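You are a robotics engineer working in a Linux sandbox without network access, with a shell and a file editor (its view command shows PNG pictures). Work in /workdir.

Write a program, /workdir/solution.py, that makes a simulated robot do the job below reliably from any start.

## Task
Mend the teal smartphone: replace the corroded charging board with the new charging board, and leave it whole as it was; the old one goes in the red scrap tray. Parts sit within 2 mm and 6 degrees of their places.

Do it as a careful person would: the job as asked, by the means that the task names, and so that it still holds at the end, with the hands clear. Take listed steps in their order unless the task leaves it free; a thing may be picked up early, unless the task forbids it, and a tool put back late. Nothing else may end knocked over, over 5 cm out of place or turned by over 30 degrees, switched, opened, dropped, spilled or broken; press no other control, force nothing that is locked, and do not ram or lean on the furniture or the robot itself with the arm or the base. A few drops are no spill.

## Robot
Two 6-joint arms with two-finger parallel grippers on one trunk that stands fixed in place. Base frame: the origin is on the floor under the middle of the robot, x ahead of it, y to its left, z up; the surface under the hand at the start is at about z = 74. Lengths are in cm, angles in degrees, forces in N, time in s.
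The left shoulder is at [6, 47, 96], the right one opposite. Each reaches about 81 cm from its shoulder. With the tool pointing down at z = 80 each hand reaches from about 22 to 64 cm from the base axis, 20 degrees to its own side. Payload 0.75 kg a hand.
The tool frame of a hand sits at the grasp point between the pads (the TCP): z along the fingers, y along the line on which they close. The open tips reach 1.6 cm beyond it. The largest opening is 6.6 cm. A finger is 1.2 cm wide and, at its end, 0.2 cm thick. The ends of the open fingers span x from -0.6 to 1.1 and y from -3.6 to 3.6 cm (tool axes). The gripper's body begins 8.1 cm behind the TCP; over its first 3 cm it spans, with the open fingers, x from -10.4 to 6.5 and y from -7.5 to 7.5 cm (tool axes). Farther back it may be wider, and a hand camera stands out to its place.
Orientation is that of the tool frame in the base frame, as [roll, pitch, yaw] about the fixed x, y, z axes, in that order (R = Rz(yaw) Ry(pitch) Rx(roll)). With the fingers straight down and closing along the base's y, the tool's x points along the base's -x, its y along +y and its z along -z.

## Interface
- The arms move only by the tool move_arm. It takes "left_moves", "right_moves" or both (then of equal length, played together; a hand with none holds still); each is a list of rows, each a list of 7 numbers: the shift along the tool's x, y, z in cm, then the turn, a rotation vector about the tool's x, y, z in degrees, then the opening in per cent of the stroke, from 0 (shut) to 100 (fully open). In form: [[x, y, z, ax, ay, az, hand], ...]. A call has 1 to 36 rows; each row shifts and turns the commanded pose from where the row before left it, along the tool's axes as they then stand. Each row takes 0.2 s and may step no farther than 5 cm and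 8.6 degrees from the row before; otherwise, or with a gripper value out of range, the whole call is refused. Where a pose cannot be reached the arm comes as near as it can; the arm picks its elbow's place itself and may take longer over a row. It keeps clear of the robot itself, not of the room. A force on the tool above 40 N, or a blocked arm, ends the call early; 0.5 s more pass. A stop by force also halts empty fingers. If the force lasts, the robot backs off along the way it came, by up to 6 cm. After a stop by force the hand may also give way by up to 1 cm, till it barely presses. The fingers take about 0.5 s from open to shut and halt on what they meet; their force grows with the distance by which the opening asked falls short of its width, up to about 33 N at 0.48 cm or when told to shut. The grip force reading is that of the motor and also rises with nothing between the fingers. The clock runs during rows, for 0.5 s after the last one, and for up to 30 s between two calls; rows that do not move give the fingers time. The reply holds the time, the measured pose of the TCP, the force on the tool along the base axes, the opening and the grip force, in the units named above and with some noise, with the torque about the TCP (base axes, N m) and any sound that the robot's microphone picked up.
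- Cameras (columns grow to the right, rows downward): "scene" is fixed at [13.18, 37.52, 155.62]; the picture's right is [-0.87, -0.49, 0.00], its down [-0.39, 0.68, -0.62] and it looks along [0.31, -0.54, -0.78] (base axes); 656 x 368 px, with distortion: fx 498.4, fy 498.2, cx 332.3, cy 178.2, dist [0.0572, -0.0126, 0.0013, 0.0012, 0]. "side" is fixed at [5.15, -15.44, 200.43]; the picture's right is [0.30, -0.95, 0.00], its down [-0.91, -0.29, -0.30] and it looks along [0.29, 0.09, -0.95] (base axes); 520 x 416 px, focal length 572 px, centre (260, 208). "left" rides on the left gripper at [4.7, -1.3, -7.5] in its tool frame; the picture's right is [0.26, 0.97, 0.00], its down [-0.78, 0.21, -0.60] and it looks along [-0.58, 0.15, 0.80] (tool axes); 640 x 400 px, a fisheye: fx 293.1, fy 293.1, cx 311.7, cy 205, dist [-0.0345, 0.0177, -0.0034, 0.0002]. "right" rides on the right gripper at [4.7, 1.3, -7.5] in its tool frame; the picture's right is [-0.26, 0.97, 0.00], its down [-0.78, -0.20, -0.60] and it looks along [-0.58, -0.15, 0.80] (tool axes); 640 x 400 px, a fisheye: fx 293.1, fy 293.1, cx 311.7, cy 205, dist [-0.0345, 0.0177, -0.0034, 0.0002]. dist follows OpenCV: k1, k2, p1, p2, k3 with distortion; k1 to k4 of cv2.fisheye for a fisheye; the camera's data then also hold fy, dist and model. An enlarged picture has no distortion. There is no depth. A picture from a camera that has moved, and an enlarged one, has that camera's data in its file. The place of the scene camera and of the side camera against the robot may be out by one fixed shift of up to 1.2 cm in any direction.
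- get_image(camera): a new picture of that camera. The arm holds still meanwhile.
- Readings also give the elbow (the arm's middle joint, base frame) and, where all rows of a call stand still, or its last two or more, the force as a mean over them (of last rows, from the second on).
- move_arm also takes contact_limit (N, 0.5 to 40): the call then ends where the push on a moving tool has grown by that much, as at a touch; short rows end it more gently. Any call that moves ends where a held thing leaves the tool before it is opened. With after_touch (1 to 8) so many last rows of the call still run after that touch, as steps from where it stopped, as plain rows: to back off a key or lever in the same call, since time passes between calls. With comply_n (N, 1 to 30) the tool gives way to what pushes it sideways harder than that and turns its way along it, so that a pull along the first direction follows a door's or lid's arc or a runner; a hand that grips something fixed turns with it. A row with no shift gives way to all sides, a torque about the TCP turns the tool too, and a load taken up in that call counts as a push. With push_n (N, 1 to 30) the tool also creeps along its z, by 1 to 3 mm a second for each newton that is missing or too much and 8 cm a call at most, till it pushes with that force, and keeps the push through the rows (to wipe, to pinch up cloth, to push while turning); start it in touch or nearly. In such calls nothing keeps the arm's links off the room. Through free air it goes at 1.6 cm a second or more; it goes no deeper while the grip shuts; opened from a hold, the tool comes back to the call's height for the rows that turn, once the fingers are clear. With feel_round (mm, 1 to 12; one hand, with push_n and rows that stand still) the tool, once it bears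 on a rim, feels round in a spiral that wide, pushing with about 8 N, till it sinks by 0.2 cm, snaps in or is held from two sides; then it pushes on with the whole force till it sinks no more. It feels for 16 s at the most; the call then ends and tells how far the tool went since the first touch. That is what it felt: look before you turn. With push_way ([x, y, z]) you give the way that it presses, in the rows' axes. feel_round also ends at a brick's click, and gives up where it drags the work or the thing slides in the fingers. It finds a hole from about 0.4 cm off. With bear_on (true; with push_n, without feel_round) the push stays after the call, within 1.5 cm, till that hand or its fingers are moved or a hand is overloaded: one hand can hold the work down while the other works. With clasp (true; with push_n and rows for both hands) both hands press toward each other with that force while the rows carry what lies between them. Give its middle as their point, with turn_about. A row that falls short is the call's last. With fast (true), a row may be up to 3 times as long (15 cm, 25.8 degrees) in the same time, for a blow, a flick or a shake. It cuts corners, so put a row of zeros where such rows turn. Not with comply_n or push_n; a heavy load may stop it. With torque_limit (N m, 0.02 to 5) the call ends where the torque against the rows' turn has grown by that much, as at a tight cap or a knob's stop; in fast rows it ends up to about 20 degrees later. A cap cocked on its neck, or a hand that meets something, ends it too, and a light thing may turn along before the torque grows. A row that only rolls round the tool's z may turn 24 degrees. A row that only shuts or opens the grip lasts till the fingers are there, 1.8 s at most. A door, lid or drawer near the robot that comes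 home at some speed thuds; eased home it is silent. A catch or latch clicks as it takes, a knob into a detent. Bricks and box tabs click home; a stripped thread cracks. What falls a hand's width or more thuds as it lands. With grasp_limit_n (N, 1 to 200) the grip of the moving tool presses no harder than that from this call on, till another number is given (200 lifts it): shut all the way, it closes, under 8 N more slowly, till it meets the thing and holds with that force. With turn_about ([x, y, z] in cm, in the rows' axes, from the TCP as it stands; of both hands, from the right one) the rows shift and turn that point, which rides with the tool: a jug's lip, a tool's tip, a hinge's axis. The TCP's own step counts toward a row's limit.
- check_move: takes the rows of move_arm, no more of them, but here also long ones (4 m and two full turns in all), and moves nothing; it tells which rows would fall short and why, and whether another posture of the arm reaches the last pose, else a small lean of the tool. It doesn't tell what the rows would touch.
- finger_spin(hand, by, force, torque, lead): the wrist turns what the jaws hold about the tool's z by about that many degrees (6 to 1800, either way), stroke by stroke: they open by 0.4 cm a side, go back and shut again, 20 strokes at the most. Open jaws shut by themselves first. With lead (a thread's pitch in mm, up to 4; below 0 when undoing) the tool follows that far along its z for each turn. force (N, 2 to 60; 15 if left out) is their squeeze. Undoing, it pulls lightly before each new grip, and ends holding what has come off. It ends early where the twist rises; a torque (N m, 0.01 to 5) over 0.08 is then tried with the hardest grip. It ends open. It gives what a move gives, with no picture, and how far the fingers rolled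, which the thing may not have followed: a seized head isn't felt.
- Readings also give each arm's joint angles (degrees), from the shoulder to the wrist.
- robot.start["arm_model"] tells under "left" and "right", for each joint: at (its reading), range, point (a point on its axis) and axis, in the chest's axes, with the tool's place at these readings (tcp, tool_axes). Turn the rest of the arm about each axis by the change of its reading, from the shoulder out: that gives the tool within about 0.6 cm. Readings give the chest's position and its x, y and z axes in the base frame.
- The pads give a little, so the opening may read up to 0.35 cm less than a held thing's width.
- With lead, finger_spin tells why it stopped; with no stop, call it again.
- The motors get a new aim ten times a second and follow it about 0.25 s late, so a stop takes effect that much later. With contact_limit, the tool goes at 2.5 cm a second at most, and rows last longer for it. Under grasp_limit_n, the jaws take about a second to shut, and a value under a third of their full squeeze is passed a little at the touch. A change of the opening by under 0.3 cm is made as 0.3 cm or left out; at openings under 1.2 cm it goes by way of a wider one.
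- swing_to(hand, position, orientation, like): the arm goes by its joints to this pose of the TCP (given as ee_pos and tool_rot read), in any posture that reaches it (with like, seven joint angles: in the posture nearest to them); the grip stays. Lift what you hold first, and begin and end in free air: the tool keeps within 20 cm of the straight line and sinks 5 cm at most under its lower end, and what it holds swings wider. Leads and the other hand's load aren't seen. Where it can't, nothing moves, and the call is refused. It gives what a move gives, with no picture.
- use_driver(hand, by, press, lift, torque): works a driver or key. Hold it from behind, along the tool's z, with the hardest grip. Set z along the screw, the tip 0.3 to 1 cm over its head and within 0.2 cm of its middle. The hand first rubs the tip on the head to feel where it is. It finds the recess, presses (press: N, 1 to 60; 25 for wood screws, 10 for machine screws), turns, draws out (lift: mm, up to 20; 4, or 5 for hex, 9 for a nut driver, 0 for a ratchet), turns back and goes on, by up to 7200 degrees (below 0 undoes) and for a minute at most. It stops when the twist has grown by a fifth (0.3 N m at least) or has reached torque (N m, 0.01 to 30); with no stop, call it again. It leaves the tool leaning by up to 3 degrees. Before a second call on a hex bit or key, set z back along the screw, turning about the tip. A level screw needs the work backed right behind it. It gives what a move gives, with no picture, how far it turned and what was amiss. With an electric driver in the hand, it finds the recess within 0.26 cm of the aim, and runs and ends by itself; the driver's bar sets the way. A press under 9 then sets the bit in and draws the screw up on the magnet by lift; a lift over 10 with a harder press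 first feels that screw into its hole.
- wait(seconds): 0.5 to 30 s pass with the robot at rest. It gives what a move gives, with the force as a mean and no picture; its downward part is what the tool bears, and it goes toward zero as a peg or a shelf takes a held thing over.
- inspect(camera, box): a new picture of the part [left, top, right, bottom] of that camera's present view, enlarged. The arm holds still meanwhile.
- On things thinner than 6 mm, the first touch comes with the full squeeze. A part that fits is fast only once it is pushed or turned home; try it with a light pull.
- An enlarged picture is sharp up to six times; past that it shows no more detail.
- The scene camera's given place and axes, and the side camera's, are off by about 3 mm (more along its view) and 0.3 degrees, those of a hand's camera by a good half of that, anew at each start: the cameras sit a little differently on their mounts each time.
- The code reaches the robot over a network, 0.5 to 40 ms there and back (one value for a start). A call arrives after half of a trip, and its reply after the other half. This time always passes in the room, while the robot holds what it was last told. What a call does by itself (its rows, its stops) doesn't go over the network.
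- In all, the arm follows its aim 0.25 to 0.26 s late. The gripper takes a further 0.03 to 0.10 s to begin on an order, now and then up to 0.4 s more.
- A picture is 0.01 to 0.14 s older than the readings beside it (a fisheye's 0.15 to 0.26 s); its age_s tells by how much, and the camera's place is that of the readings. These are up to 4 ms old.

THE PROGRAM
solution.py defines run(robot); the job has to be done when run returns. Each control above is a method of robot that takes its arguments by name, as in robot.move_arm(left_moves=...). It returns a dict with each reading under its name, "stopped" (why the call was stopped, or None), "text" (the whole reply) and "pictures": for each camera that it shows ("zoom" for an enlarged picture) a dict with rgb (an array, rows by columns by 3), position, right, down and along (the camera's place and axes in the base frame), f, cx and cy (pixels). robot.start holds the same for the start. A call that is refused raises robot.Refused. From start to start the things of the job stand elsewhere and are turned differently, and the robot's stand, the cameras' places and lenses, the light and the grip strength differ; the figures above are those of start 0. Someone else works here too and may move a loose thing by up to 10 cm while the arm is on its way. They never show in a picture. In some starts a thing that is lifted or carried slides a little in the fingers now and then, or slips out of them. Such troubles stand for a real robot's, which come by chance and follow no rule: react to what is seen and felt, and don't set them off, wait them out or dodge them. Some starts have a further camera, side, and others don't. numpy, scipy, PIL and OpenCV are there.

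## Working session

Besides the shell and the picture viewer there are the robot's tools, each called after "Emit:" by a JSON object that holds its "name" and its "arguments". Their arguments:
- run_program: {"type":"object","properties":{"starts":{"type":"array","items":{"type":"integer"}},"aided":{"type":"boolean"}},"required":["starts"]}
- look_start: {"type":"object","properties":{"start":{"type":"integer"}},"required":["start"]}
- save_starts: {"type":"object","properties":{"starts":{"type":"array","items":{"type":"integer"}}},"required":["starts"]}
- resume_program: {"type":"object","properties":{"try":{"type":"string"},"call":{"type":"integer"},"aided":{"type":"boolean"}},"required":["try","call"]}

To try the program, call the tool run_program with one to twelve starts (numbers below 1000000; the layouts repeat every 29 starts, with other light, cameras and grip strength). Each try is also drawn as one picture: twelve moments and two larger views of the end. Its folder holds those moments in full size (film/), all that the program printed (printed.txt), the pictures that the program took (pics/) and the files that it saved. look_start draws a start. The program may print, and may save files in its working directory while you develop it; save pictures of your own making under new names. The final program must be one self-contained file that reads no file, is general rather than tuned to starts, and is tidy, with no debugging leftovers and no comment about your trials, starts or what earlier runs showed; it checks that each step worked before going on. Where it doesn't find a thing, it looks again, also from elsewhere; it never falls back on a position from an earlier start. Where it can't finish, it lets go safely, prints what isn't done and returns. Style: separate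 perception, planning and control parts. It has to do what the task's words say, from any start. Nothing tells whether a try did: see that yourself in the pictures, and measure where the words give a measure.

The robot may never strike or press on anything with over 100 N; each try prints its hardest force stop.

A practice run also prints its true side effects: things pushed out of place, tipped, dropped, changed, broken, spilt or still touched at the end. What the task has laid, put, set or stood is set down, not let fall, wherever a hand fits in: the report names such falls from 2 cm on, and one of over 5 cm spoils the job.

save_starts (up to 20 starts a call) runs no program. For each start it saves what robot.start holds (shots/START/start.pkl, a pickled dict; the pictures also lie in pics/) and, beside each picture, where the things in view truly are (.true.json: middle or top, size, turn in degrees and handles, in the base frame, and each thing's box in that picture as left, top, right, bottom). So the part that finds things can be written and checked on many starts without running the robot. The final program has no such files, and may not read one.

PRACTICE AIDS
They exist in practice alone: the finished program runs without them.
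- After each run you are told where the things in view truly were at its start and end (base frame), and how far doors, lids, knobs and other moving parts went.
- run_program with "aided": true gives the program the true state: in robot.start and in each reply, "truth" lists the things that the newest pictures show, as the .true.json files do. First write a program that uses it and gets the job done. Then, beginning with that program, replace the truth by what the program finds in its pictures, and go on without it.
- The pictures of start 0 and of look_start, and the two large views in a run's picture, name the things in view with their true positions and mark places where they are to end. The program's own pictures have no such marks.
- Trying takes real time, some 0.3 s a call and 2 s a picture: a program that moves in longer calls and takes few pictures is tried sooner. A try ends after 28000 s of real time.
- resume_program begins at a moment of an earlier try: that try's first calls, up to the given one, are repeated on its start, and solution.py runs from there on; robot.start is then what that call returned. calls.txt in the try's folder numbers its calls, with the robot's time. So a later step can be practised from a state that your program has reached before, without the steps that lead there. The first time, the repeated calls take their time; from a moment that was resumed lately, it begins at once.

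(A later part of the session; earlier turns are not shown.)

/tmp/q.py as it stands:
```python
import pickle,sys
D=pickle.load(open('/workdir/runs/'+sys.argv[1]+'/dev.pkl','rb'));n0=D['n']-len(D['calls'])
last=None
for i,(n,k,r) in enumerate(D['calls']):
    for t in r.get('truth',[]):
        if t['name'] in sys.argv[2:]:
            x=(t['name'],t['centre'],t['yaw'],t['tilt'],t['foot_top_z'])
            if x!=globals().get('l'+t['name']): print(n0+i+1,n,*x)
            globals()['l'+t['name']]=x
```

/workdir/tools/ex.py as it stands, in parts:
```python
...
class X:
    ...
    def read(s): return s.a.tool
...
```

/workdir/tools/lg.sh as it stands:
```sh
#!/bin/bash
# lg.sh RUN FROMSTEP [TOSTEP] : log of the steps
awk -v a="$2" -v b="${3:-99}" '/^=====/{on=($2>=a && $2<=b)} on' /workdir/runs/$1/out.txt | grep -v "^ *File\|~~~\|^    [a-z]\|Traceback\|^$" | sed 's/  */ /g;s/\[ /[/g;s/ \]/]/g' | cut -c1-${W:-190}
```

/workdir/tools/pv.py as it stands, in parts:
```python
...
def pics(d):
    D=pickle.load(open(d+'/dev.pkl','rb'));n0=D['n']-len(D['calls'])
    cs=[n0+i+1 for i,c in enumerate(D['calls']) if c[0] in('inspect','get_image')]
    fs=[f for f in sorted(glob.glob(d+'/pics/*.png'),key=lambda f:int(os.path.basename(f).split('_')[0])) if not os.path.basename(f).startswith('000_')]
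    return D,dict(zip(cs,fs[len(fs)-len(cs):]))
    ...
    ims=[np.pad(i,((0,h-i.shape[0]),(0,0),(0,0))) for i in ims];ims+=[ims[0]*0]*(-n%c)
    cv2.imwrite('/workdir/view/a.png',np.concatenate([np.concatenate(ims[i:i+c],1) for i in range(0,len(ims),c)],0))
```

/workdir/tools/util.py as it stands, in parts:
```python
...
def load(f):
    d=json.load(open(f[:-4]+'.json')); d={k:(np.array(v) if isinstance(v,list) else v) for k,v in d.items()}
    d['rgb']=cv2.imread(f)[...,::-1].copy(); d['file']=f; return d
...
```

```bash
cd /workdir && W=170 tools/lg.sh 046_start2025 4 4; cat > /tmp/q2.py <<'E'
import pickle,sys,glob,re
for d in sorted(glob.glob('/workdir/runs/0[34]*_start*')):
    try: D=pickle.load(open(d+'/dev.pkl','rb'))
    except: continue
    n0=D['n']-len(D['calls'])
    t=open(d+'/out.txt').read()
    st={int(a):int(b) for a,b in re.findall(r'===== (\d+) .* call (\d+)',t)}
    if 7 not in st or 1 not in st: continue
    last=None;out=[]
    for i,(n,k,r) in enumerate(D['calls'][:st[7]-n0]):
        for x in r.get('truth',[]):
            if x['name']=='corroded charging board':
                y=(round(x['yaw']+90),x['tilt'])
                if last is not None and y!=last and (abs(y[0])>=2 or y[1]>=2): out.append((max(s for s in st if st[s]<n0+i+1),n0+i+1,y))
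                last=y
    if out: print(d[14:],out[:3],'end',last)
E
python3 /tmp/q2.py
```

```text
===== 4 take out the loudspeaker call 159 real 357 cpu 27
167 pick loudspeaker 0.77 [-0. 0.07 -0.56] | l tip [-5.02 1.58 1.34] F [-2. 3. 4.] gap 2.08 off [0.3 0.5]
170 pick loudspeaker 0.0 [-0. 0.06 0.] | l tip [-5.03 1.58 0.78] F [-1. 3. 6.] gap 2.08 off [0.4 0.4]
171 relaxed [-0.01 0.06 -0.01]
172 grip 0 0 0.6 [-0.03 0.02 -0.07] | l tip [-4.99 1.54 0.85] F [3. -4. 1.] gap 1.39 off [-0.3 0.3]
173 lift 0.45 [-0.08 0.03 0.35]
174 lift 1.0 [-0.04 0. 1.03]
174 spot loudspeaker [-19. 9.75 -1.05] 0.0 1
178 spot check loudspeaker 665 0 0
183 set loudspeaker -0.15 | l tip [-18.97 9.89 -1.15] F [-1. 4. 16.] gap 1.38 off [1.7 0.2]
189 resembles loudspeaker 0.82
189 lies loudspeaker [-18.98 9.96 -1.08] 0.86 0.02
 T cable -0.9,-0.8,0.6 y0 t1 z0.3 | spk -19,9.9,-1 y0 t0 z-1.4 | old -5,0,0.5 y5 t5 z0.2
038_start166 [(6, 190, (0, 2))] end (-1, 0)
046_start2025 [(4, 172, (5, 5)), (5, 210, (5, 4)), (5, 211, (4, 3))] end (4, 2)
```

```bash
cd /workdir && for a in "046_start2023 12" "046_start2026 3" "046_start2034 3"; do set -- $a; echo "#### $a"; W=150 tools/lg.sh $1 $2 $2 | grep -A14 "INJECTED" | grep -v "fit#" | head -14; done
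```

```text
#### 046_start2023 12
772 TROUBLE INJECTED slip of the connector guard
779 search connector guard [-9. 0. 7.] yaw 180.0 0.27 [-10.23 -2.97 -0.65] 0.42 None
787 search connector guard [-3. 0. 7.] yaw 180.0 0.16 [-1.31 0.95 1.1] 0.42 None
795 search connector guard [-6. -8. 7.] yaw 180.0 0.44 [-11.01 4.98 -0.59] 0.42 None
803 search connector guard [0. -12. 7.] yaw 180.0 0.24 [1.63 -23.1 -1.2] 0.42 None
814 search connector guard [9. -20. 7.] yaw 180.0 0.27 [5.33 -34.38 -1.2] 0.42 None
816 search connector guard [9. -20. 7.] yaw 180.0 0.24 [4.96 -36.21 -1.2] 0.42 None
818 search connector guard [9. -20. 7.] yaw 180.0 0.19 [4.38 -23.08 -1.2] 0.42 None
824 TROUBLE the connector guard is not to be seen
830 search connector guard [-9. 0. 7.] yaw 180.0 0.23 [-10.22 -2.96 -0.66] 0.42 None
850 search connector guard [0. -12. 7.] yaw 180.0 0.23 [1.41 -23.16 -1.2] 0.42 None
861 search connector guard [9. -20. 7.] yaw 180.0 0.26 [5.76 -34.76 -1.2] 0.42 None
863 search connector guard [9. -20. 7.] yaw 180.0 0.25 [5.4 -36.71 -1.2] 0.42 None
865 search connector guard [9. -20. 7.] yaw 180.0 0.21 [4.83 -23.23 -1.2] 0.42 None
#### 046_start2026 3
101 TROUBLE INJECTED slip of the connector guard
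123 search connector guard [-15. -16. 7.] yaw 180.0 0.31 [0.99 -18.92 -1.2] 0.42 None
140 search connector guard [9. -24. 7.] yaw 180.0 0.3 [5.07 -36.64 -1.2] 0.42 None
142 search connector guard [9. -24. 7.] yaw 180.0 0.29 [5.46 -34.61 -1.2] 0.42 None
145 TROUBLE the connector guard is not to be seen
166 search connector guard [-15. -16. 7.] yaw 180.0 0.28 [-1.8 -18.82 -1.2] 0.42 None
168 search connector guard [-15. -16. 7.] yaw 180.0 0.2 [3.43 -23.77 -1.2] 0.42 None
173 search connector guard [6. -16. 7.] yaw 180.0 0.18 [6.71 -23.35 -1.2] 0.42 None
187 search connector guard [9. -24. 7.] yaw 180.0 0.31 [4.64 -36.27 -1.2] 0.42 None
189 search connector guard [9. -24. 7.] yaw 180.0 0.3 [5.41 -34.48 -1.2] 0.42 None
192 TROUBLE the connector guard is not to be seen
213 search connector guard [-15. -16. 7.] yaw 180.0 0.22 [2. -14.64 -1.2] 0.42 None
230 search connector guard [9. -24. 7.] yaw 180.0 0.3 [5.47 -34.51 -1.2] 0.42 None
232 search connector guard [9. -24. 7.] yaw 180.0 0.27 [5.05 -36.49 -1.2] 0.42 None
#### 046_start2034 3
89 TROUBLE INJECTED slip of the connector guard
96 search connector guard [-9. -12. 7.] yaw 180.0 0.31 [6.89 -18.73 -1.2] 0.42 None
98 search connector guard [-9. -12. 7.] yaw 180.0 0.19 [7.3 -23.41 -1.2] 0.42 None
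103 search connector guard [-15. -16. 7.] yaw 180.0 0.27 [1.34 -18.73 -1.2] 0.42 None
108 search connector guard [-3. -12. 7.] yaw 180.0 0.27 [7.2 -18.62 -1.2] 0.42 None
110 search connector guard [-3. -12. 7.] yaw 180.0 0.22 [10.07 -23.19 -1.2] 0.42 None
118 search connector guard [-12. -8. 7.] yaw 180.0 0.34 [-0.07 -1.94 1.1] 0.42 None
120 search connector guard [-12. -8. 7.] yaw 180.0 0.16 [4.83 -1.77 0.91] 0.42 None
137 search connector guard [-24. 8. 7.] yaw 180.0 0.18 [-19.71 12.29 0.39] 0.42 None
145 search connector guard [12. -20. 7.] yaw 180.0 0.23 [5.02 -34.51 -1.2] 0.42 None
147 search connector guard [12. -20. 7.] yaw 180.0 0.18 [28.26 -31.72 -1.2] 0.42 None
147 TROUBLE the connector guard is not to be seen
153 search connector guard [-9. -12. 7.] yaw 180.0 0.35 [7.9 -18.9 -1.2] 0.42 None
155 search connector guard [-9. -12. 7.] yaw 180.0 0.28 [4.96 -19.27 -1.2] 0.42 None
```

```bash
cd /workdir && cat src/d_vision.py
```

```text
# ----------------------------------------------------------------------------- perception

class View:
    """A picture with its lens.  Points are given in the camera's own frame."""

    def __init__(self, picture):
        self.rgb = picture["rgb"]
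        self.height, self.width = self.rgb.shape[:2]
        self.focal = np.array([picture["f"], picture.get("fy", picture["f"])], float)
        self.centre = np.array([picture["cx"], picture["cy"]], float) - 0.5
        self.model, self.dist = picture.get("model"), picture.get("dist")
        axes = np.c_[picture["right"], picture["down"], picture["along"]]
        self.pose = pose(picture["position"], Rotation.from_matrix(axes).as_matrix())
        self.smooth = cv2.GaussianBlur(self.rgb.astype(np.float32), (0, 0), 0.8)

    def bend(self, flat):
        k, r2 = self.dist, (flat ** 2).sum(-1, keepdims=True)
        x, y = flat[..., :1], flat[..., 1:]
        skew = np.concatenate([2 * k[2] * x * y + k[3] * (r2 + 2 * x * x),
                               k[2] * (r2 + 2 * y * y) + 2 * k[3] * x * y], -1)
        return flat * (1 + r2 * (k[0] + r2 * (k[1] + r2 * k[4]))) + skew

    def stretch(self, angle):
        k, a2 = self.dist, angle ** 2
        return 1 + a2 * (k[0] + a2 * (k[1] + a2 * (k[2] + a2 * k[3])))

    def project(self, points):
        if self.model == "fisheye":
            radius = np.linalg.norm(points[..., :2], axis=-1, keepdims=True) + 1e-12
            angle = np.arctan2(radius, points[..., 2:])
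            flat = points[..., :2] / radius * angle * self.stretch(angle)
        else:
            flat = points[..., :2] / np.maximum(points[..., 2:], 1e-3)
            if self.model:
                flat = self.bend(np.clip(flat, -1.5, 1.5))
        return flat * self.focal + self.centre

    def rays(self, pixels):
        flat = (pixels - self.centre) / self.focal
        if self.model == "fisheye":
            angle = radius = np.linalg.norm(flat, axis=-1, keepdims=True) + 1e-12
            for _ in range(5):
                angle = radius / self.stretch(angle)
            return np.concatenate([flat / radius * np.sin(angle), np.cos(angle)], -1)
        ideal = flat
        for _ in range(5 if self.model else 0):
            ideal = ideal + flat - self.bend(ideal)
        rays = np.concatenate([ideal, np.ones_like(ideal[..., :1])], -1)
        return rays / np.linalg.norm(rays, axis=-1, keepdims=True)

    def holds(self, pixels, margin=3):
        inside = (pixels > margin).all(-1) & (pixels < [self.width - 1 - margin, self.height - 1 - margin]).all(-1)
        if self.model == "fisheye":
            inside &= np.linalg.norm((pixels - self.centre) / self.focal, axis=-1) < 1.0
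        return inside

    def sample(self, pixels):
        grid = pixels.astype(np.float32).reshape(len(pixels), -1, 2)
        values = cv2.remap(self.smooth, grid[..., 0], grid[..., 1], cv2.INTER_LINEAR, borderMode=cv2.BORDER_REPLICATE)
        return values.reshape(*pixels.shape[:-1], 3)


def enlarge(robot, camera, lens, points, least):
    """A new, enlarged picture of a square that holds these points, given in the camera's frame, as far as it can."""
    pixels = np.clip(lens.project(points), 0, [lens.width, lens.height])
    half = np.clip(np.ptp(pixels, axis=0).max() / 2 + 8, least / 2, lens.height / 2)
    middle = np.clip((pixels.min(0) + pixels.max(0)) / 2, half, [lens.width - half, lens.height - half])
    square = [int(v) for v in np.r_[middle - half, middle + half]]
    return View(robot.inspect(camera=camera, box=square)["pictures"]["zoom"])


def cast(scene, rays, ground=BENCH_GREY):
    """Depth, colour and index of the body that each camera ray meets first in a list of (body, pose)."""
    depth, which = np.full(len(rays), np.inf), np.full(len(rays), -1)
    colour = np.tile(np.array(ground, float), (len(rays), 1))
    for index, (body, place) in enumerate(scene):
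        back = inverse(place)
        d, c = body.cast(back[:3, 3], rays @ back[:3, :3].T)
        nearer = d < depth
        depth[nearer], colour[nearer], which[nearer] = d[nearer], c[nearer], index
    return depth, colour, which


def tone(colour):
    return np.log(colour + 18.0)


def unshaded(tones, share):
    """Tones with only a share of their brightness left, so that shadows and glare count for less than colour."""
    return tones - (1 - share) * tones.mean(-1, keepdims=True)


class Edges:
    """The visible edge points of some bodies in one view, with the edge strength across each of them."""

    STRIDE = 0.5

    def __init__(self, view, scene, targets, frame, reach, limit=900, vague=()):
        self.view = view
        points = np.concatenate([apply(scene[i][1], scene[i][0].points) for i in targets])
        tangents = np.concatenate([scene[i][0].tangents @ scene[i][1][:3, :3].T for i in targets])
        pixels = view.project(points)
        keep = np.flatnonzero(view.holds(pixels, 5) & (points[:, 2] > 1))
        keep = keep[np.random.default_rng(0).permutation(len(keep))[:10 * limit]]
        keep = keep[in_sight(np.eye(4), scene, points[keep])][:2 * limit]
        points, tangents, pixels = points[keep], tangents[keep], pixels[keep]
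        self.index = keep  # DEV
        along = view.project(points + 0.01 * tangents) - pixels
        normals = along[:, ::-1] * [1, -1] / (np.linalg.norm(along, axis=1, keepdims=True) + 1e-12)
        probes = pixels[None] + np.array([-1.3, 1.3, -5.0, 5.0])[:, None, None] * normals[None]
        _, colour, which = cast(scene, view.rays(probes.reshape(-1, 2)))
        colour, which = colour.reshape(4, -1, 3), which.reshape(4, -1)
        distance = np.linalg.norm(points, axis=1)
        contrast = tone(colour[1]) - tone(colour[0])
        keep = np.flatnonzero(~np.isin(which, vague).any(0) & (np.linalg.norm(contrast, axis=1) > 0.55))[:limit]
        self.points = apply(inverse(frame), points[keep])
        self.index = self.index[keep]  # DEV
        self.pixels, self.normals = pixels[keep], normals[keep]
        self.scale = view.focal[0] / np.median(distance[keep]) if len(keep) else 1.0
        self.count = len(keep)
        self.span = int(np.ceil((reach * self.scale + 2) / self.STRIDE))
        if self.count:
            self.measure(contrast[keep])

    def measure(self, contrast):
        steps = np.arange(-self.span - 3, self.span + 4) * self.STRIDE
        sideways = self.normals[:, None, ::-1] * [1, -1]
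        line = self.pixels[:, None] + steps[None, :, None] * self.normals[:, None]
        values = sum(self.view.sample(line + k * sideways) for k in (-1.5, 0, 1.5)) / 3
        size = np.linalg.norm(contrast, axis=1)[:, None]
        way = (contrast / size)[:, None]
        change = tone(values[:, 6:]) - tone(values[:, :-6])
        match = (change * way).sum(2)
        stray = np.linalg.norm(change - match[..., None] * way, axis=2)
        self.strength = np.tanh(np.maximum(match - 0.6 * stray, 0) / (0.45 * np.minimum(size, 1.6)))
        self.slope = ((values[:, 5:-1] - values[:, 1:-5]) * np.sign(way)).sum(2)

    def shifts(self, frame):
        """How far each point has moved across its edge, in pixels, with the bodies at this pose."""
        return ((self.view.project(apply(frame, self.points)) - self.pixels) * self.normals).sum(1)

    def jacobian(self, frame):
        base = self.shifts(frame)
        return base, np.stack([(self.shifts(frame @ nudge(d * 1e-3)) - base) * 1e3 for d in np.eye(6)], 1)

    def nearest(self, shifts, window):
        """For each point the best edge near its present shift: its place in pixels, and its strength."""
        rows = np.arange(self.count)
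        steps = np.arange(-self.span, self.span + 1) * self.STRIDE
        weighted = self.strength * np.exp(-0.5 * ((steps - shifts[:, None]) / window) ** 2)
        index = np.clip(weighted.argmax(1), 1, 2 * self.span - 1)
        strength = self.strength[rows, index]
        for _ in range(3):
            around = np.stack([self.slope[rows, index + k] for k in (0, -1, 1)])
            index = np.clip(index + np.array([0, -1, 1])[around.argmax(0)], 1, 2 * self.span - 1)
        a, b, c = (self.slope[rows, index + k] for k in (-1, 0, 1))
        fine = np.clip(0.5 * (a - c) / np.minimum(a - 2 * b + c, -1e-6), -0.6, 0.6)
        return steps[index] + fine * self.STRIDE, strength


class Fit:
    """The motion that brings some bodies to where a view shows them, and the share of their edges found there."""

    def __init__(self, motion, support=0.0, count=0):
        self.motion, self.support, self.count = motion, support, count


def sweep(edges, frame, reach, twist, depth):
    """The best shift and turn in the frame's own plane, and shift along the line of sight, out of a grid."""
    cell = max(reach / 10, 1.0 / edges.scale)
    line = np.arange(-int(reach / cell), int(reach / cell) + 1) * cell
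    grid = np.stack(np.meshgrid(line, line), -1).reshape(-1, 2)
    radius, distance = np.linalg.norm(edges.points[:, :2], axis=1).max(), np.linalg.norm(frame[:3, 3])
    turns = int(min(8, np.radians(twist) * radius / cell + 0.5))
    layers = int(min(2, depth / distance * radius / cell + 0.5))
    rows = np.arange(min(edges.count, 300))
    strength = maximum_filter1d(edges.strength[rows], max(1, int(cell * edges.scale / edges.STRIDE)), axis=1)
    moved = grid @ edges.jacobian(frame)[1][rows, :2].T
    best, best_score = frame, -1.0
    for layer in np.arange(-layers, layers + 1) / max(layers, 1):
        for share in np.arange(-turns, turns + 1) / max(turns, 1):
            lifted = pose(frame[:3, 3] * layer * depth / distance) @ frame
            shifts = edges.shifts(lifted @ pose(yaw=share * twist))[rows] + moved
            index = np.clip((shifts / edges.STRIDE + edges.span + 0.5).astype(int), 0, 2 * edges.span)
            score = strength[rows, index].sum(1)
            score *= 1 - 0.08 * (grid ** 2).sum(1) / reach ** 2 - 0.04 * share ** 2 - 0.03 * layer ** 2
            if score.max() > best_score:
                best, best_score = lifted @ pose([*grid[score.argmax()], 0], yaw=share * twist), score.max()
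    return best


def polish(edges, frame, prior, spread, windows):
    """Robust least squares on the edge distances, with the pose held to its prior by the given spread."""
    stiffness = np.diag(1.0 / np.asarray(spread, float) ** 2)
    for window in windows:
        shifts, jacobian = edges.jacobian(frame)
        places, strength = edges.nearest(shifts, window)
        misses = places - shifts
        weights = strength * np.exp(-0.5 * (misses / window) ** 2) * (strength > 0.2) / (4.0 * window) ** 2
        normal = stiffness + jacobian.T @ (jacobian * weights[:, None])
        pull = jacobian.T @ (weights * misses) - stiffness @ step_of(inverse(prior) @ frame)
        frame = frame @ nudge(np.linalg.solve(normal, pull))
    return frame, float(np.mean((np.abs(misses) < max(1.5, 0.025 * edges.scale)) & (strength > 0.3)))


def fit(view, movers, others, vague, pivot, spread, reach=0.3, twist=0.0):
    """Match some bodies to a view.  All bodies come as (body, pose), in the frame in which the view has its pose.

    The others and the vague ones hide what lies behind them, and no edge next to a vague one is used.
    The spread (three shifts, three turns) says how far the movers may be off, along and about the pivot's axes.
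    """
    camera = inverse(view.pose)
    prior = frame = camera @ pivot
    still = [(body, camera @ place) for body, place in [*others, *vague]]
    unsure = len(movers) + len(others) + np.arange(len(vague))
    depth, stages = min(spread[2], reach), []
    while reach > 0.22:
        stages.append((reach, twist, depth))
        reach, twist, depth = reach / 4, twist / 4, depth / 2
    for reach, twist, depth in [*stages, (0.12, 0, 0), (0.04, 0, 0)]:
        scene = [(body, frame @ inverse(pivot) @ place) for body, place in movers] + still
        edges = Edges(view, scene, range(len(movers)), frame, 1.6 * reach + 0.05 * twist, vague=unsure)
        if edges.count < 8:
            return Fit(np.eye(4))
        if reach > 0.22:
            frame = sweep(edges, frame, reach, twist, depth)
        widest = max(1.5, (0.15 if reach > 0.22 else 0.3) * reach * edges.scale)
        frame, support = polish(edges, frame, prior, spread, np.geomspace(widest, max(1.0, widest / 3), 5))
    return Fit(rigid(view.pose @ frame @ inverse(pivot)), support, edges.count)


def from_above(view, height, middle, radius, cell):
    """The tones of a square on a level plane, as a view shows them, and where it shows them."""
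    line = np.arange(-int(radius / cell), int(radius / cell) + 1) * cell
    grid = np.stack([*np.meshgrid(middle[0] + line, middle[1] + line), np.full((len(line),) * 2, height)], -1)
    points = apply(inverse(view.pose), grid)
    pixels = view.project(points)
    seen = view.holds(pixels) & (points[..., 2] > 0.4 * np.linalg.norm(points, axis=-1))
    return tone(view.sample(pixels)), seen


def likely_places(view, body, lift, middle, radius, count=4, yaws=None, ground=BENCH_GREY, share=1.0):
    """Level poses, the likeliest first, at which a body raised by lift looks like a patch of the view."""
    size = body.high[:2] - body.low[:2]
    cell = max(0.1, np.sqrt(size.prod()) / 28)
    x, y = (np.arange(-n, n + 1) * cell for n in (size / 2 / cell + 3).astype(int))
    rays = np.stack([*np.meshgrid(x, y), np.full((len(y), len(x)), -500.0)], -1).reshape(-1, 3)
    rays /= np.linalg.norm(rays, axis=1, keepdims=True)
    colours = cast([(body, pose(-body.middle - [0, 0, 500]))], rays, ground)[1].reshape(len(y), len(x), 3)
    pattern = cv2.GaussianBlur(tone(colours).astype(np.float32), (0, 0), 0.8)
    pattern = unshaded(pattern - pattern.mean((0, 1)), share)
    height = 0.75 * body.high[2] + 0.25 * body.low[2] + lift
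    tones, seen = from_above(view, height, middle, 1.42 * radius + size.max() / 2, cell)
    if not seen.any():
        return []
    tones[~seen] = np.median(tones[seen], 0)
    tones = cv2.GaussianBlur(unshaded(tones, share), (0, 0), 0.6)
    centre, found = (len(tones) - 1) / 2, []
    step = 10 if size.max() < 6 else 6
    for yaw in np.arange(0, 360, step) if yaws is None else yaws:
        turned = cv2.warpAffine(tones, cv2.getRotationMatrix2D((centre, centre), float(yaw), 1), tones.shape[:2],
                                borderMode=cv2.BORDER_REPLICATE)
        spread = (cv2.blur(turned ** 2, (len(x), len(y))) - cv2.blur(turned, (len(x), len(y))) ** 2).sum(2)
        match = sum(cv2.filter2D(turned[..., k], -1, pattern[..., k]) for k in range(3)) / (len(x) * len(y))
        score = 2 * match / (spread + pattern.var((0, 1)).sum())
        for row, column in np.argwhere((score == cv2.dilate(score, np.ones((9, 9)))) & (score > 0.2)):
            offset = turn([0, 0, yaw])[:2, :2] @ (np.array([column, row]) - centre) * cell
            if np.abs(offset).max() < radius:
                found.append((score[row, column], middle[:2] + offset, yaw))
    places = []
    for _, spot, yaw in sorted(found, key=lambda entry: -entry[0]):
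        if len(places) < count and all(np.linalg.norm(spot - other) > 0.4 * size.min() or abs(wrap(yaw - turned)) > 50
                                       for other, turned in places):
            places.append((spot, yaw))
    return [pose([*spot, lift], yaw=yaw) @ pose([*-body.middle[:2], 0]) for spot, yaw in places]


def likeness(view, body, place, others=(), vague=()):
    """How well the colours on and round a body agree with a view, beyond what the other bodies explain; 1 at most."""
    margin = max(0.3, 0.2 * (body.high - body.low)[:2].min())
    x, y = (np.linspace(body.low[k] - margin, body.high[k] + margin, 70) for k in (0, 1))
    camera = inverse(view.pose)
    grid = np.stack([*np.meshgrid(x, y), np.full((70, 70), body.high[2])], -1).reshape(-1, 3)
    pixels = view.project(apply(camera @ place, grid))
    scene, rays = [(b, camera @ p) for b, p in [(body, place), *others, *vague]], view.rays(pixels)
    _, colours, which = cast(scene, rays)
    seen = view.holds(pixels) & (which <= len(others))
    if (seen & (which == 0)).sum() < 400:
        return 0.0
    shown, drawn, bare = tone(view.sample(pixels))[seen], tone(colours[seen]), tone(cast(scene[1:], rays[seen])[1])

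    def agreement(tones, share):
        a, b = unshaded(tones - tones.mean(0), share), unshaded(shown - shown.mean(0), share)
        return max(float(2 * (a * b).sum() / ((a ** 2).sum() + (b ** 2).sum())), 0.0)

    return max((agreement(drawn, share) - agreement(bare, share)) / (1 - 0.7 * agreement(bare, share))
               for share in (0.5, 0.15))


def half_turned(body, place):
    return place @ pose(body.middle, yaw=180) @ pose(-body.middle)


def bare_bench(view, middle, radius, cell):
    """Which cells of a square about the holder this view shows as empty bench top."""
    tones, seen = from_above(view, BENCH, middle, radius, cell)
    tones = cv2.GaussianBlur(tones, (0, 0), 1.0)
    steep = np.sqrt(sum((np.gradient(tones, cell, axis=k) ** 2).sum(2) for k in (0, 1)))
    colourless = np.ptp(tones - np.median(tones[seen], 0), axis=2) < 0.25 if seen.any() else seen
    count, labels = cv2.connectedComponents((seen & colourless & (steep < 0.12)).astype(np.uint8), connectivity=4)
    line = (np.arange(len(tones)) - len(tones) // 2) * cell
    outside = np.maximum(np.abs(line + middle[0])[None] - HOLDER.high[0],
                         np.abs(line + middle[1])[:, None] - HOLDER.high[1])
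    ring = (outside > 0) & (outside < 6) & (labels > 0)
    free = np.zeros(seen.shape, bool)
    if ring.sum() * cell ** 2 > 10:
        brightness = tones[ring].sum(1)
        usual = np.median(tones[ring][brightness >= np.median(brightness)], 0)
        for label in np.flatnonzero(np.bincount(labels.ravel())[1:] * cell ** 2 > 15) + 1:
            difference = np.median(tones[labels == label], 0) - usual
            if np.ptp(difference) < 0.08 and abs(difference.mean()) < 0.3:
                free |= labels == label
    return free


def marks_on_bench(view, scene, middle, radius, cell=0.1):
    """The points of a square of the bench top that a view shows past the scene, and which of them look unlike it."""
    tones, seen = from_above(view, BENCH, middle, radius, cell)
    line = (np.arange(len(tones)) - len(tones) // 2) * cell
    points = np.stack([*np.meshgrid(middle[0] + line, middle[1] + line), np.full(seen.shape, BENCH)], -1)
    seen &= cv2.erode(in_sight(view.pose, scene, points.reshape(-1, 3)).reshape(seen.shape).astype(np.uint8),
                      np.ones((13, 13))) > 0
    if seen.sum() < 100:
        return np.zeros((0, 3)), np.zeros(0, bool)
    difference = tones[seen] - np.percentile(tones[seen], 60, axis=0)
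    steep = np.hypot(*np.gradient(cv2.GaussianBlur(tones.mean(2), (0, 0), 1.0), cell))[seen]
    return points[seen], (np.ptp(difference, axis=1) > 0.2) | (steep > 1.7)


def in_sight(camera, scene, points):
    """Which points no body of the scene hides from a camera at this pose."""
    rays = points - camera[:3, 3]
    distance = np.linalg.norm(rays, axis=1)
    depth = cast([(body, pose(-camera[:3, 3]) @ place) for body, place in scene], rays / distance[:, None])[0]
    return depth > distance - 0.01


def meeting_point(sights):
    """The point nearest to some lines of sight, each given by a camera's position and a point seen from there."""
    ways = [(point - origin) / np.linalg.norm(point - origin) for origin, point in sights]
    across = [np.eye(3) - np.outer(way, way) for way in ways]
    return np.linalg.solve(sum(across), sum(matrix @ point for matrix, (_, point) in zip(across, sights)))


def find_holder(pictures):
    """The holder's pose in the base frame, and the fixed cameras' views in the holder's frame."""
    body, found = PHONE_IN_HOLDER, []
    for name, picture in pictures.items():
        view, fixed, best = View(picture), name not in ("left", "right"), (0.0, None)
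        slack = 0.5 if fixed else 3.0
        for place in likely_places(view, body, 75.4, np.array([42.0, 0.0]), 30, count=2):
            result = fit(view, [(body, place)], [], [], place, [1.5, 1.5, 0.6 * slack, slack, slack, 5], 2.0, 5)
            for option in (result.motion @ place, half_turned(body, result.motion @ place)):
                score = likeness(view, body, option) * result.support
                if score > best[0]:
                    best = score, option
        if best[0] > 0.15:
            found.append((best[0] + 0.5 * fixed, best[1], view if fixed else None))
    if not found:
        raise Trouble("the phone in its holder is not to be seen")
    holder = max(found, key=lambda entry: entry[0])[1]
    views = []
    for _, place, view in found:
        if view and np.linalg.norm((place - holder)[:3, 3]) < 3:
            view.pose = inverse(pose(place[:3, 3], yaw=yaw_of(holder))) @ view.pose
            views.append(view)
    return pose(holder[:3, 3], yaw=yaw_of(holder)), views
```

```bash
cd /workdir && cat > /tmp/q3.py <<'E'
import sys;sys.argv=sys.argv[:1]+[]
exec(open('/workdir/tools/pv.py').read())
ims=[]
for run,cs in (('046_start2023',(777,779)),('046_start2026',(106,)),('046_start2034',(94,)),('046_start2027',None),('046_start2029',None)):
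    D,F=pics('/workdir/runs/'+run)
    if cs is None:
        n={'046_start2027':514,'046_start2029':409}[run];cs=[min(k for k in F if k>n)]
    for c in cs:
        c=min(F,key=lambda k:abs(k-c));im=(255*(cv2.imread(F[c])/255.)**(1/1.3)).astype(np.uint8);cv2.putText(im,run[-4:]+' '+str(c),(5,22),0,0.8,(0,255,255),2)
        im=cv2.resize(im,(int(400*im.shape[1]/im.shape[0]),400));ims.append(np.pad(im,((0,0),(0,640-im.shape[1]),(0,0))))
cv2.imwrite('/workdir/view/a.png',np.concatenate([np.concatenate(ims[i:i+3],1) for i in (0,3)],0))
E
python3 /tmp/q3.py
```

```text
(no output)
```

View /workdir/view/a.png

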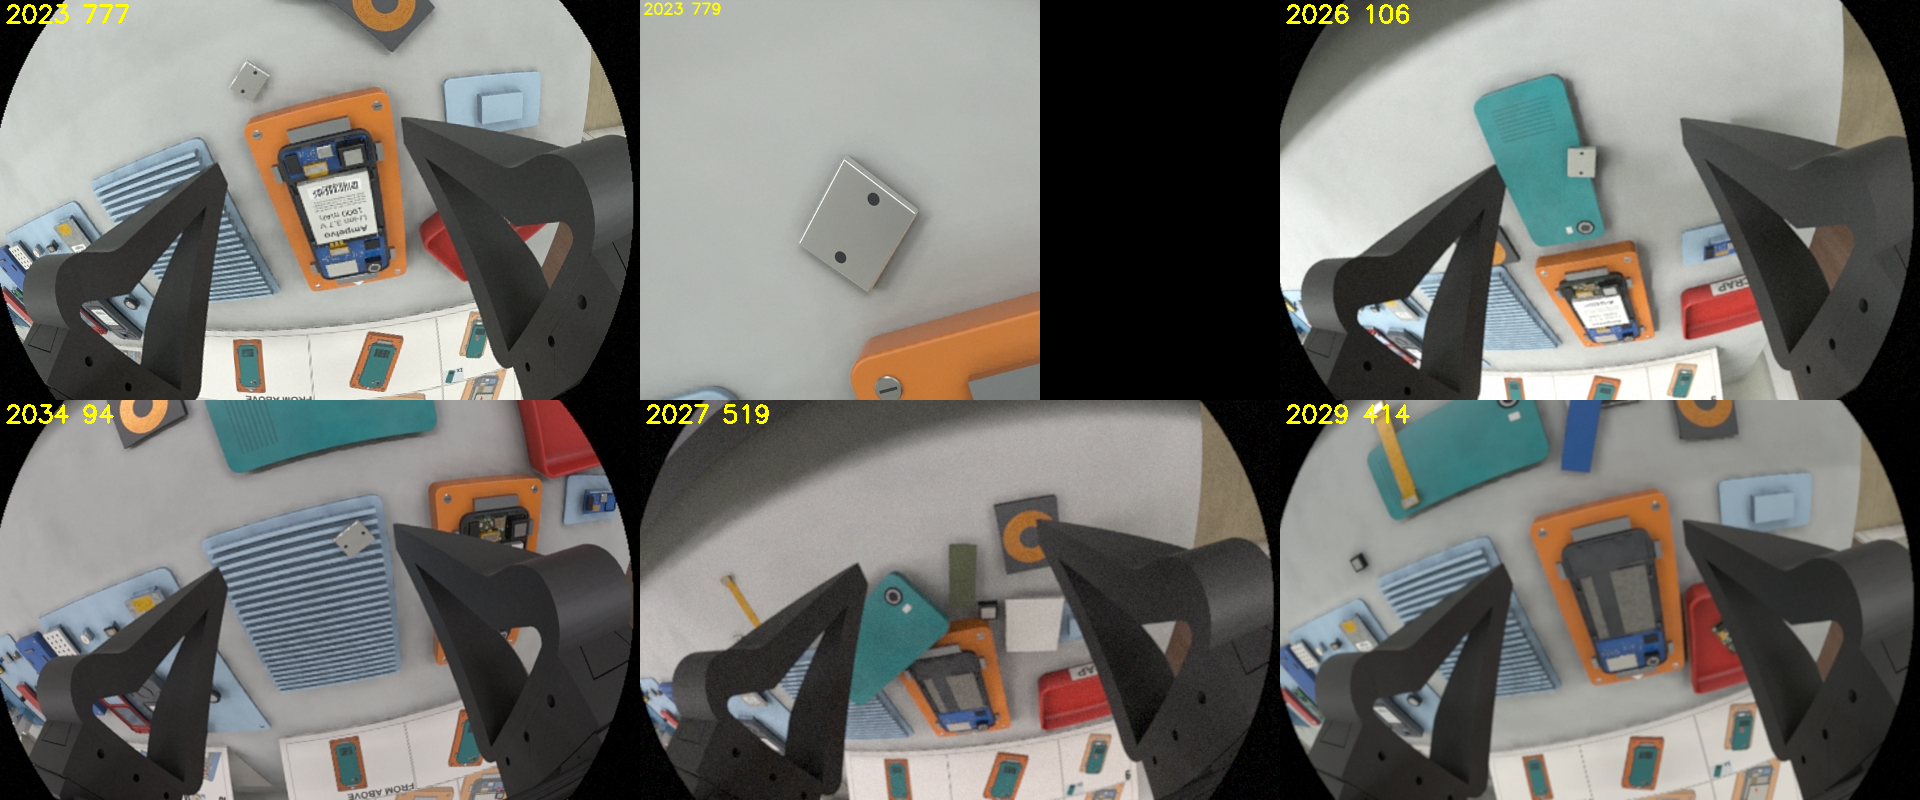

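```bash
cd /workdir && grep -n "=====\|TROUBLE" runs/046_start2028/out.txt | cut -c1-110 | tail -14; W=160 tools/lg.sh 046_start2028 10 10 | grep -v "fit#" | head -60
```

```text
13:===== 1 take out the back cover call 11 real 91 cpu 19
23:40 TROUBLE INJECTED slip of the back cover
26:===== 2 take out the charging coil call 47 real 155 cpu 24
43:===== 3 take out the connector guard call 89 real 220 cpu 26
52:107 TROUBLE the right arm stopped in row 19 (right hand): the held thing left the tool; the commanded pose 
55:===== 4 take out the loudspeaker call 114 real 281 cpu 32
67:===== 5 take out the battery call 143 real 328 cpu 34
87:180 TROUBLE the fingers did not close well on the battery
103:224 TROUBLE the fingers did not close well on the battery
118:270 TROUBLE the fingers did not close well on the battery
133:312 TROUBLE the fingers did not close well on the battery
144:356 TROUBLE the fingers did not close well on the battery
159:401 TROUBLE the fingers did not close well on the battery
161:402 TROUBLE the right arm stopped in row 3 (right hand): the force on the tool passed its limit at 40 N (t
```

```bash
cd /workdir && W=170 tools/lg.sh 046_start2028 5 5 | head -56; python3 /tmp/q.py 046_start2028 "white battery" | head -30
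```

```text
===== 5 take out the battery call 143 real 328 cpu 34
146 fit#135 BATTERY r0.4 0.35/292 [-0.02 -0.06 0.02] [0.3 -0.4 -0.1] 0.1s
152 fit#139 BATTERY r0.1 0.36/275 [-0.01 -0.03 -0.01] [-0. 0.1 -0.1] 0.0s
152 pick battery 0.68 [0.01 -0. -0.78] | r tip [-0.8 -0.02 1.54] F [4. 4. 2.] gap 5.19 off [-0.2 0.3]
157 fit#143 BATTERY r0.1 0.40/265 [-0. -0.03 -0.] [-0. 0.1 -0.1] 0.0s
157 pick battery 0.0 [-0.17 -0.01 -0.36] | r tip [-0.61 -0.02 1.12] F [-2. -3. 11.] gap 5.23 off [1.3 0.5]
162 fit#146 FRAME r0.1 0.50/900 [-0. 0. 0.] [0. -0. 0.] 0.1s
162 fit#147 BATTERY r0.1 0.39/265 [-0. -0.04 -0.] [-0. 0.1 -0.1] 0.0s
162 pick battery 0.0 [-0.23 0.06 -0.37] | r tip [-0.55 0.04 1.13] F [11. 12. 16.] gap 5.26 off [1.9 0.3]
167 fit#151 FRAME r0.1 0.48/900 [-0. 0. 0.] [0. -0. 0.] 0.1s
167 fit#152 BATTERY r0.1 0.40/265 [-0. -0.04 -0.] [-0. 0.1 -0.1] 0.0s
167 pick battery 0.0 [-0.24 0.07 -0.38] | r tip [-0.54 0.05 1.14] F [6. 4. 17.] gap 5.23 off [2.1 0.8]
172 fit#156 FRAME r0.1 0.44/900 [-0. 0. 0.] [0. -0. 0.] 0.1s
172 fit#157 BATTERY r0.1 0.42/265 [-0.01 -0.04 -0.01] [-0. 0.1 -0.1] 0.0s
172 pick battery 0.0 [-0.13 -0.09 -0.23] | r tip [-0.65 -0.11 0.99] F [9. 6. 15.] gap 5.23 off [2.4 0.2]
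177 fit#161 FRAME r0.1 0.44/900 [-0. 0. 0.] [0. -0. 0.] 0.1s
177 fit#162 BATTERY r0.1 0.41/265 [-0. -0.04 -0.] [-0. 0.1 -0.1] 0.0s
177 pick battery 0.0 [-0.11 -0.02 -0.2] | r tip [-0.68 -0.04 0.96] F [1. -3. 14.] gap 5.23 off [2. 0.5]
178 relaxed [-0.09 -0.05 -0.17]
179 grip 15 0 0.8 [0.1 -0.29 0.23] | r tip [-0.89 -0.3 0.53] F [8. 9. 10.] gap 0.35 off [1.1 -0.]
180 TROUBLE the fingers did not close well on the battery
184 fit#166 BATTERY r0.4 0.46/292 [-0.06 0.11 0.1] [-0.2 0.4 -0.2] 0.1s
184 side 180.0 1 [0.11 0.01 -0.41] -0.01 1.73
187 fit#171 BATTERY r0.4 0.57/275 [-0.11 0.01 -0.04] [-1.5 0.4 -0.] 0.1s
187 side 90.0 2 [-0.02 0.02 -0.45] -0.02 0.32
187 fit#172 BATTERY r0.2 0.39/234 [0. 0. -0.] [0.9 4.8 -1.] 0.0s
187 fit#173 BATTERY r0.2 0.28/214 [0. 0. -0.] [3.9 0.9 -1.1] 0.0s ~ [-0.02 0.03 -0.21]
190 fit#177 BATTERY r0.4 0.60/220 [0.4 -0.02 -0.17] [0.4 -0.3 0.1] 0.1s
196 pick battery 0.73 [-0.03 0.05 -0.84] | r tip [-0.41 0.05 1.15] F [-13. -16. 3.] gap 5.19 off [0.7 -0.2]
201 pick battery 0.0 [-0.08 0.14 -0.28] | r tip [-0.35 0.14 0.57] F [-1. -1. 8.] gap 5.19 off [1.2 -0.]
206 pick battery 0.0 [-0.08 0.13 -0.29] | r tip [-0.34 0.13 0.58] F [-9. -8. 8.] gap 5.23 off [1.4 0.4]
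211 pick battery 0.0 [-0.06 0.14 -0.28] | r tip [-0.34 0.14 0.56] F [-6. -7. 10.] gap 5.19 off [1.9 0.2]
216 pick battery 0.0 [-0.06 0.13 -0.29] | r tip [-0.34 0.13 0.57] F [1. 2. 12.] gap 5.23 off [2.1 0.4]
221 pick battery 0.0 [-0.06 0.13 -0.29] | r tip [-0.34 0.13 0.57] F [3. 6. 13.] gap 5.23 off [2.1 0.6]
222 relaxed [-0.05 0.13 -0.3]
223 grip 15 0 0.8 [-0.04 0.02 -0.3] | r tip [-0.37 0.02 0.58] F [12. 16. 9.] gap 4.64 off [1.2 0.4]
224 TROUBLE the fingers did not close well on the battery
228 fit#205 BATTERY r0.4 0.60/222 [0.01 -0. -0.] [-0.4 0.2 -0.1] 0.1s
228 side 180.0 1 [0.03 -0. -0.] -0.01 0.08
231 fit#210 BATTERY r0.4 0.41/197 [0. -0.03 -0.] [0.1 -0.1 -0.2] 0.1s
231 side -90.0 1 [0.03 0. -0.] -0.02 0.08
234 side 90.0 2 [0.04 0. -0.02] -0.02 0.13
234 fit#216 BATTERY r0.2 0.60/220 [0. -0. 0.] [0.1 -0.1 0.] 0.0s ~ [0.44 0.01 -0.45]
242 pick battery 0.68 [-0.02 0.03 -0.69] | r tip [-2.23 -0.03 0.95] F [-14. -17. 5.] gap 4.88 off [0.8 -0.5]
247 pick battery 0.0 [0.08 -0.04 -0.15] | r tip [-2.13 0.05 0.41] F [4. 6. 5.] gap 4.88 off [0.8 0.]
252 pick battery 0.0 [0.07 -0.04 -0.15] | r tip [-2.15 0.05 0.41] F [-14. -18. 7.] gap 4.88 off [0.9 0.3]
257 pick battery 0.0 [0.06 -0.04 -0.15] | r tip [-2.15 0.05 0.39] F [-3. -6. 9.] gap 4.88 off [0.8 0.6]
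262 pick battery 0.0 [0.06 -0.04 -0.14] | r tip [-2.16 0.05 0.39] F [10. 12. 9.] gap 4.88 off [1.1 0.8]
267 pick battery 0.0 [0.06 -0.04 -0.14] | r tip [-2.16 0.05 0.38] F [4. 6. 12.] gap 4.88 off [1.3 0.6]
268 relaxed [0.05 -0.04 -0.14]
269 grip -10 5 0.5 [0.06 -0.02 -0.17] | r tip [-2.16 0.03 0.42] F [-2. -4. 6.] gap 4.68 off [1.1 0.]
270 TROUBLE the fingers did not close well on the battery
274 fit#257 BATTERY r0.4 0.47/206 [0.01 -0.03 0.03] [0.2 -0.1 -0.1] 0.1s
274 side -0.0 1 [0.01 -0.02 0.01] -0.1 0.34
277 fit#262 BATTERY r0.4 0.58/213 [0.01 0.01 0.02] [-0.3 0.2 0.1] 0.1s
277 side 180.0 2 [0.02 -0.01 0.03] -0.0 0.04
37 get_image white battery [47.9, -4.5, 76.0] -90.0 0 [75.8, 76.3]
103 move_arm white battery [48.1, -5.4, 76.4] -108.0 6 [75.8, 77.0]
150 move_arm white battery [48.1, -5.4, 76.4] -108.0 6 [75.8, 76.9]
151 wait white battery [48.1, -5.4, 76.4] -108.0 5 [75.9, 76.9]
153 move_arm white battery [48.3, -5.2, 76.4] -109.0 5 [75.8, 76.9]
154 move_arm white battery [48.3, -5.5, 77.0] -109.0 26 [75.7, 78.3]
155 move_arm white battery [48.3, -5.5, 77.0] -109.0 27 [75.7, 78.4]
158 move_arm white battery [48.3, -5.5, 77.1] -109.0 27 [75.7, 78.4]
159 move_arm white battery [48.4, -5.5, 77.0] -109.0 27 [75.7, 78.4]
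160 move_arm white battery [48.4, -5.4, 77.0] -109.0 27 [75.7, 78.3]
161 wait white battery [48.4, -5.4, 77.1] -110.0 27 [75.7, 78.4]
163 move_arm white battery [48.4, -5.4, 77.1] -110.0 28 [75.7, 78.5]
164 move_arm white battery [48.4, -5.4, 77.1] -110.0 28 [75.7, 78.4]
168 move_arm white battery [48.3, -5.7, 77.4] -111.0 40 [75.7, 79.1]
169 move_arm white battery [48.3, -5.7, 77.5] -112.0 43 [75.7, 79.3]
170 move_arm white battery [48.3, -5.8, 77.6] -112.0 46 [75.7, 79.5]
171 wait white battery [48.3, -5.8, 77.6] -112.0 47 [75.7, 79.5]
173 move_arm white battery [48.3, -5.7, 77.6] -112.0 47 [75.7, 79.6]
175 move_arm white battery [48.3, -5.7, 77.7] -112.0 47 [75.7, 79.6]
176 wait white battery [48.3, -5.7, 77.7] -112.0 48 [75.7, 79.6]
178 move_arm white battery [48.3, -5.7, 77.7] -112.0 49 [75.7, 79.7]
179 move_arm white battery [49.1, -4.8, 78.2] 2.0 90 [75.8, 80.6]
180 move_arm white battery [49.0, -4.8, 78.2] 1.0 90 [75.8, 80.6]
185 move_arm white battery [49.0, -10.0, 75.1] 90.0 155 [74.0, 76.3]
```

```bash
cd /workdir && W=170 tools/lg.sh 046_start2028 3 4 | head -30; grep -n "^10[0-9]\|^9[5-9]" runs/046_start2028/calls.txt | cut -c1-200;  python3 tools/pv.py 046_start2028 99 146 201
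```

```text
===== 3 take out the connector guard call 89 real 220 cpu 26
98 pick connector guard 0.73 [-0.07 -0. -0.7] | r tip [-5.01 -0.6 1.63] F [-5. -6. 2.] gap 2.3 off [0.2 0.3]
101 pick connector guard 0.0 [-0.03 0.05 0.] | r tip [-4.96 -0.56 0.92] F [-7. -8. 7.] gap 2.3 off [0.6 0.5]
102 relaxed [-0.01 0.07 0.]
103 grip -5 0 0.6 [0.01 0.02 0.] | r tip [-4.99 -0.52 0.92] F [7. 8. 4.] gap 1.6 off [-0.2 0.3]
104 !! ['heard: pop'] None
104 lift 0.45 [-0.04 0.02 0.4]
105 lift 1.0 [-0.13 -0.11 0.77]
107 !! ['stopped in row 19 (right hand): the held thing left the tool; the commanded pose is now the measured one'] stopped in row 19 (right hand): the held thing left th
107 TROUBLE the right arm stopped in row 19 (right hand): the held thing left the tool; the commanded pose is now the measured one
114 search connector guard [-21. 4. 7.] yaw 180.0 0.55 [-18.99 5.02 -1.2] 0.73 [-15.04 8.16 -2.19] yaw 32.4
 T battery -0.7,-0.9,1 y-18 t6 z0.4 | guard -19.3,4.9,-1.2 y33 t0 z-1.4
===== 4 take out the loudspeaker call 114 real 281 cpu 32
121 pick loudspeaker 0.77 [0.06 0.05 -0.83] | r tip [-4.96 1.59 1.7] F [-8. -11. 2.] gap 2.07 off [0.3 -0.2]
125 pick loudspeaker 0.0 [-0.02 0.08 -0.03] | r tip [-4.89 1.6 0.9] F [5. 9. 3.] gap 2.03 off [0.4 -0.1]
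126 relaxed [0. 0.04 -0.03]
127 grip 10 0 0.6 [0. -0.02 -0.06] | r tip [-4.91 1.5 0.93] F [-5. -7. -0.] gap 1.4 off [-0. -0.2]
128 lift 0.45 [-0.01 -0.1 0.5]
129 lift 1.0 [-0.11 -0.25 0.96]
133 spot check loudspeaker 665 0 303
137 set loudspeaker 0.05 | r tip [-15.81 -13.81 -0.87] F [-6. -7. 17.] gap 1.4 off [1.9 -0.]
143 resembles loudspeaker 0.87
143 lies loudspeaker [-15.91 -13.84 -1.17] 0.16 0.0
 T old -5,0,0.5 y1 t0 z0.3 | spk -16,-14,-1 y-1 t0 z-1.4
95:95 117.7 s move_arm
96:96 118.8 s move_arm
97:97 119.8 s wait
98:98 119.8 s inspect
99:99 121.2 s move_arm
100:100 122.2 s wait
101:101 122.2 s inspect
102:102 123.2 s move_arm
103:103 124.3 s move_arm
104:104 125.6 s move_arm
105:105 127.0 s move_arm
106:106 127.8 s move_arm
107:107 132.5 s move_arm
108:108 133.2 s move_arm
109:109 134.8 s move_armTraceback (most recent call last):
  File "/workdir/tools/pv.py", line 20, in <module>
    else: im=(255*(cv2.imread(F[int(a)])/255.)**(1/1.3)).astype(np.uint8)
                              ~^^^^^^^^
KeyError: 99
```

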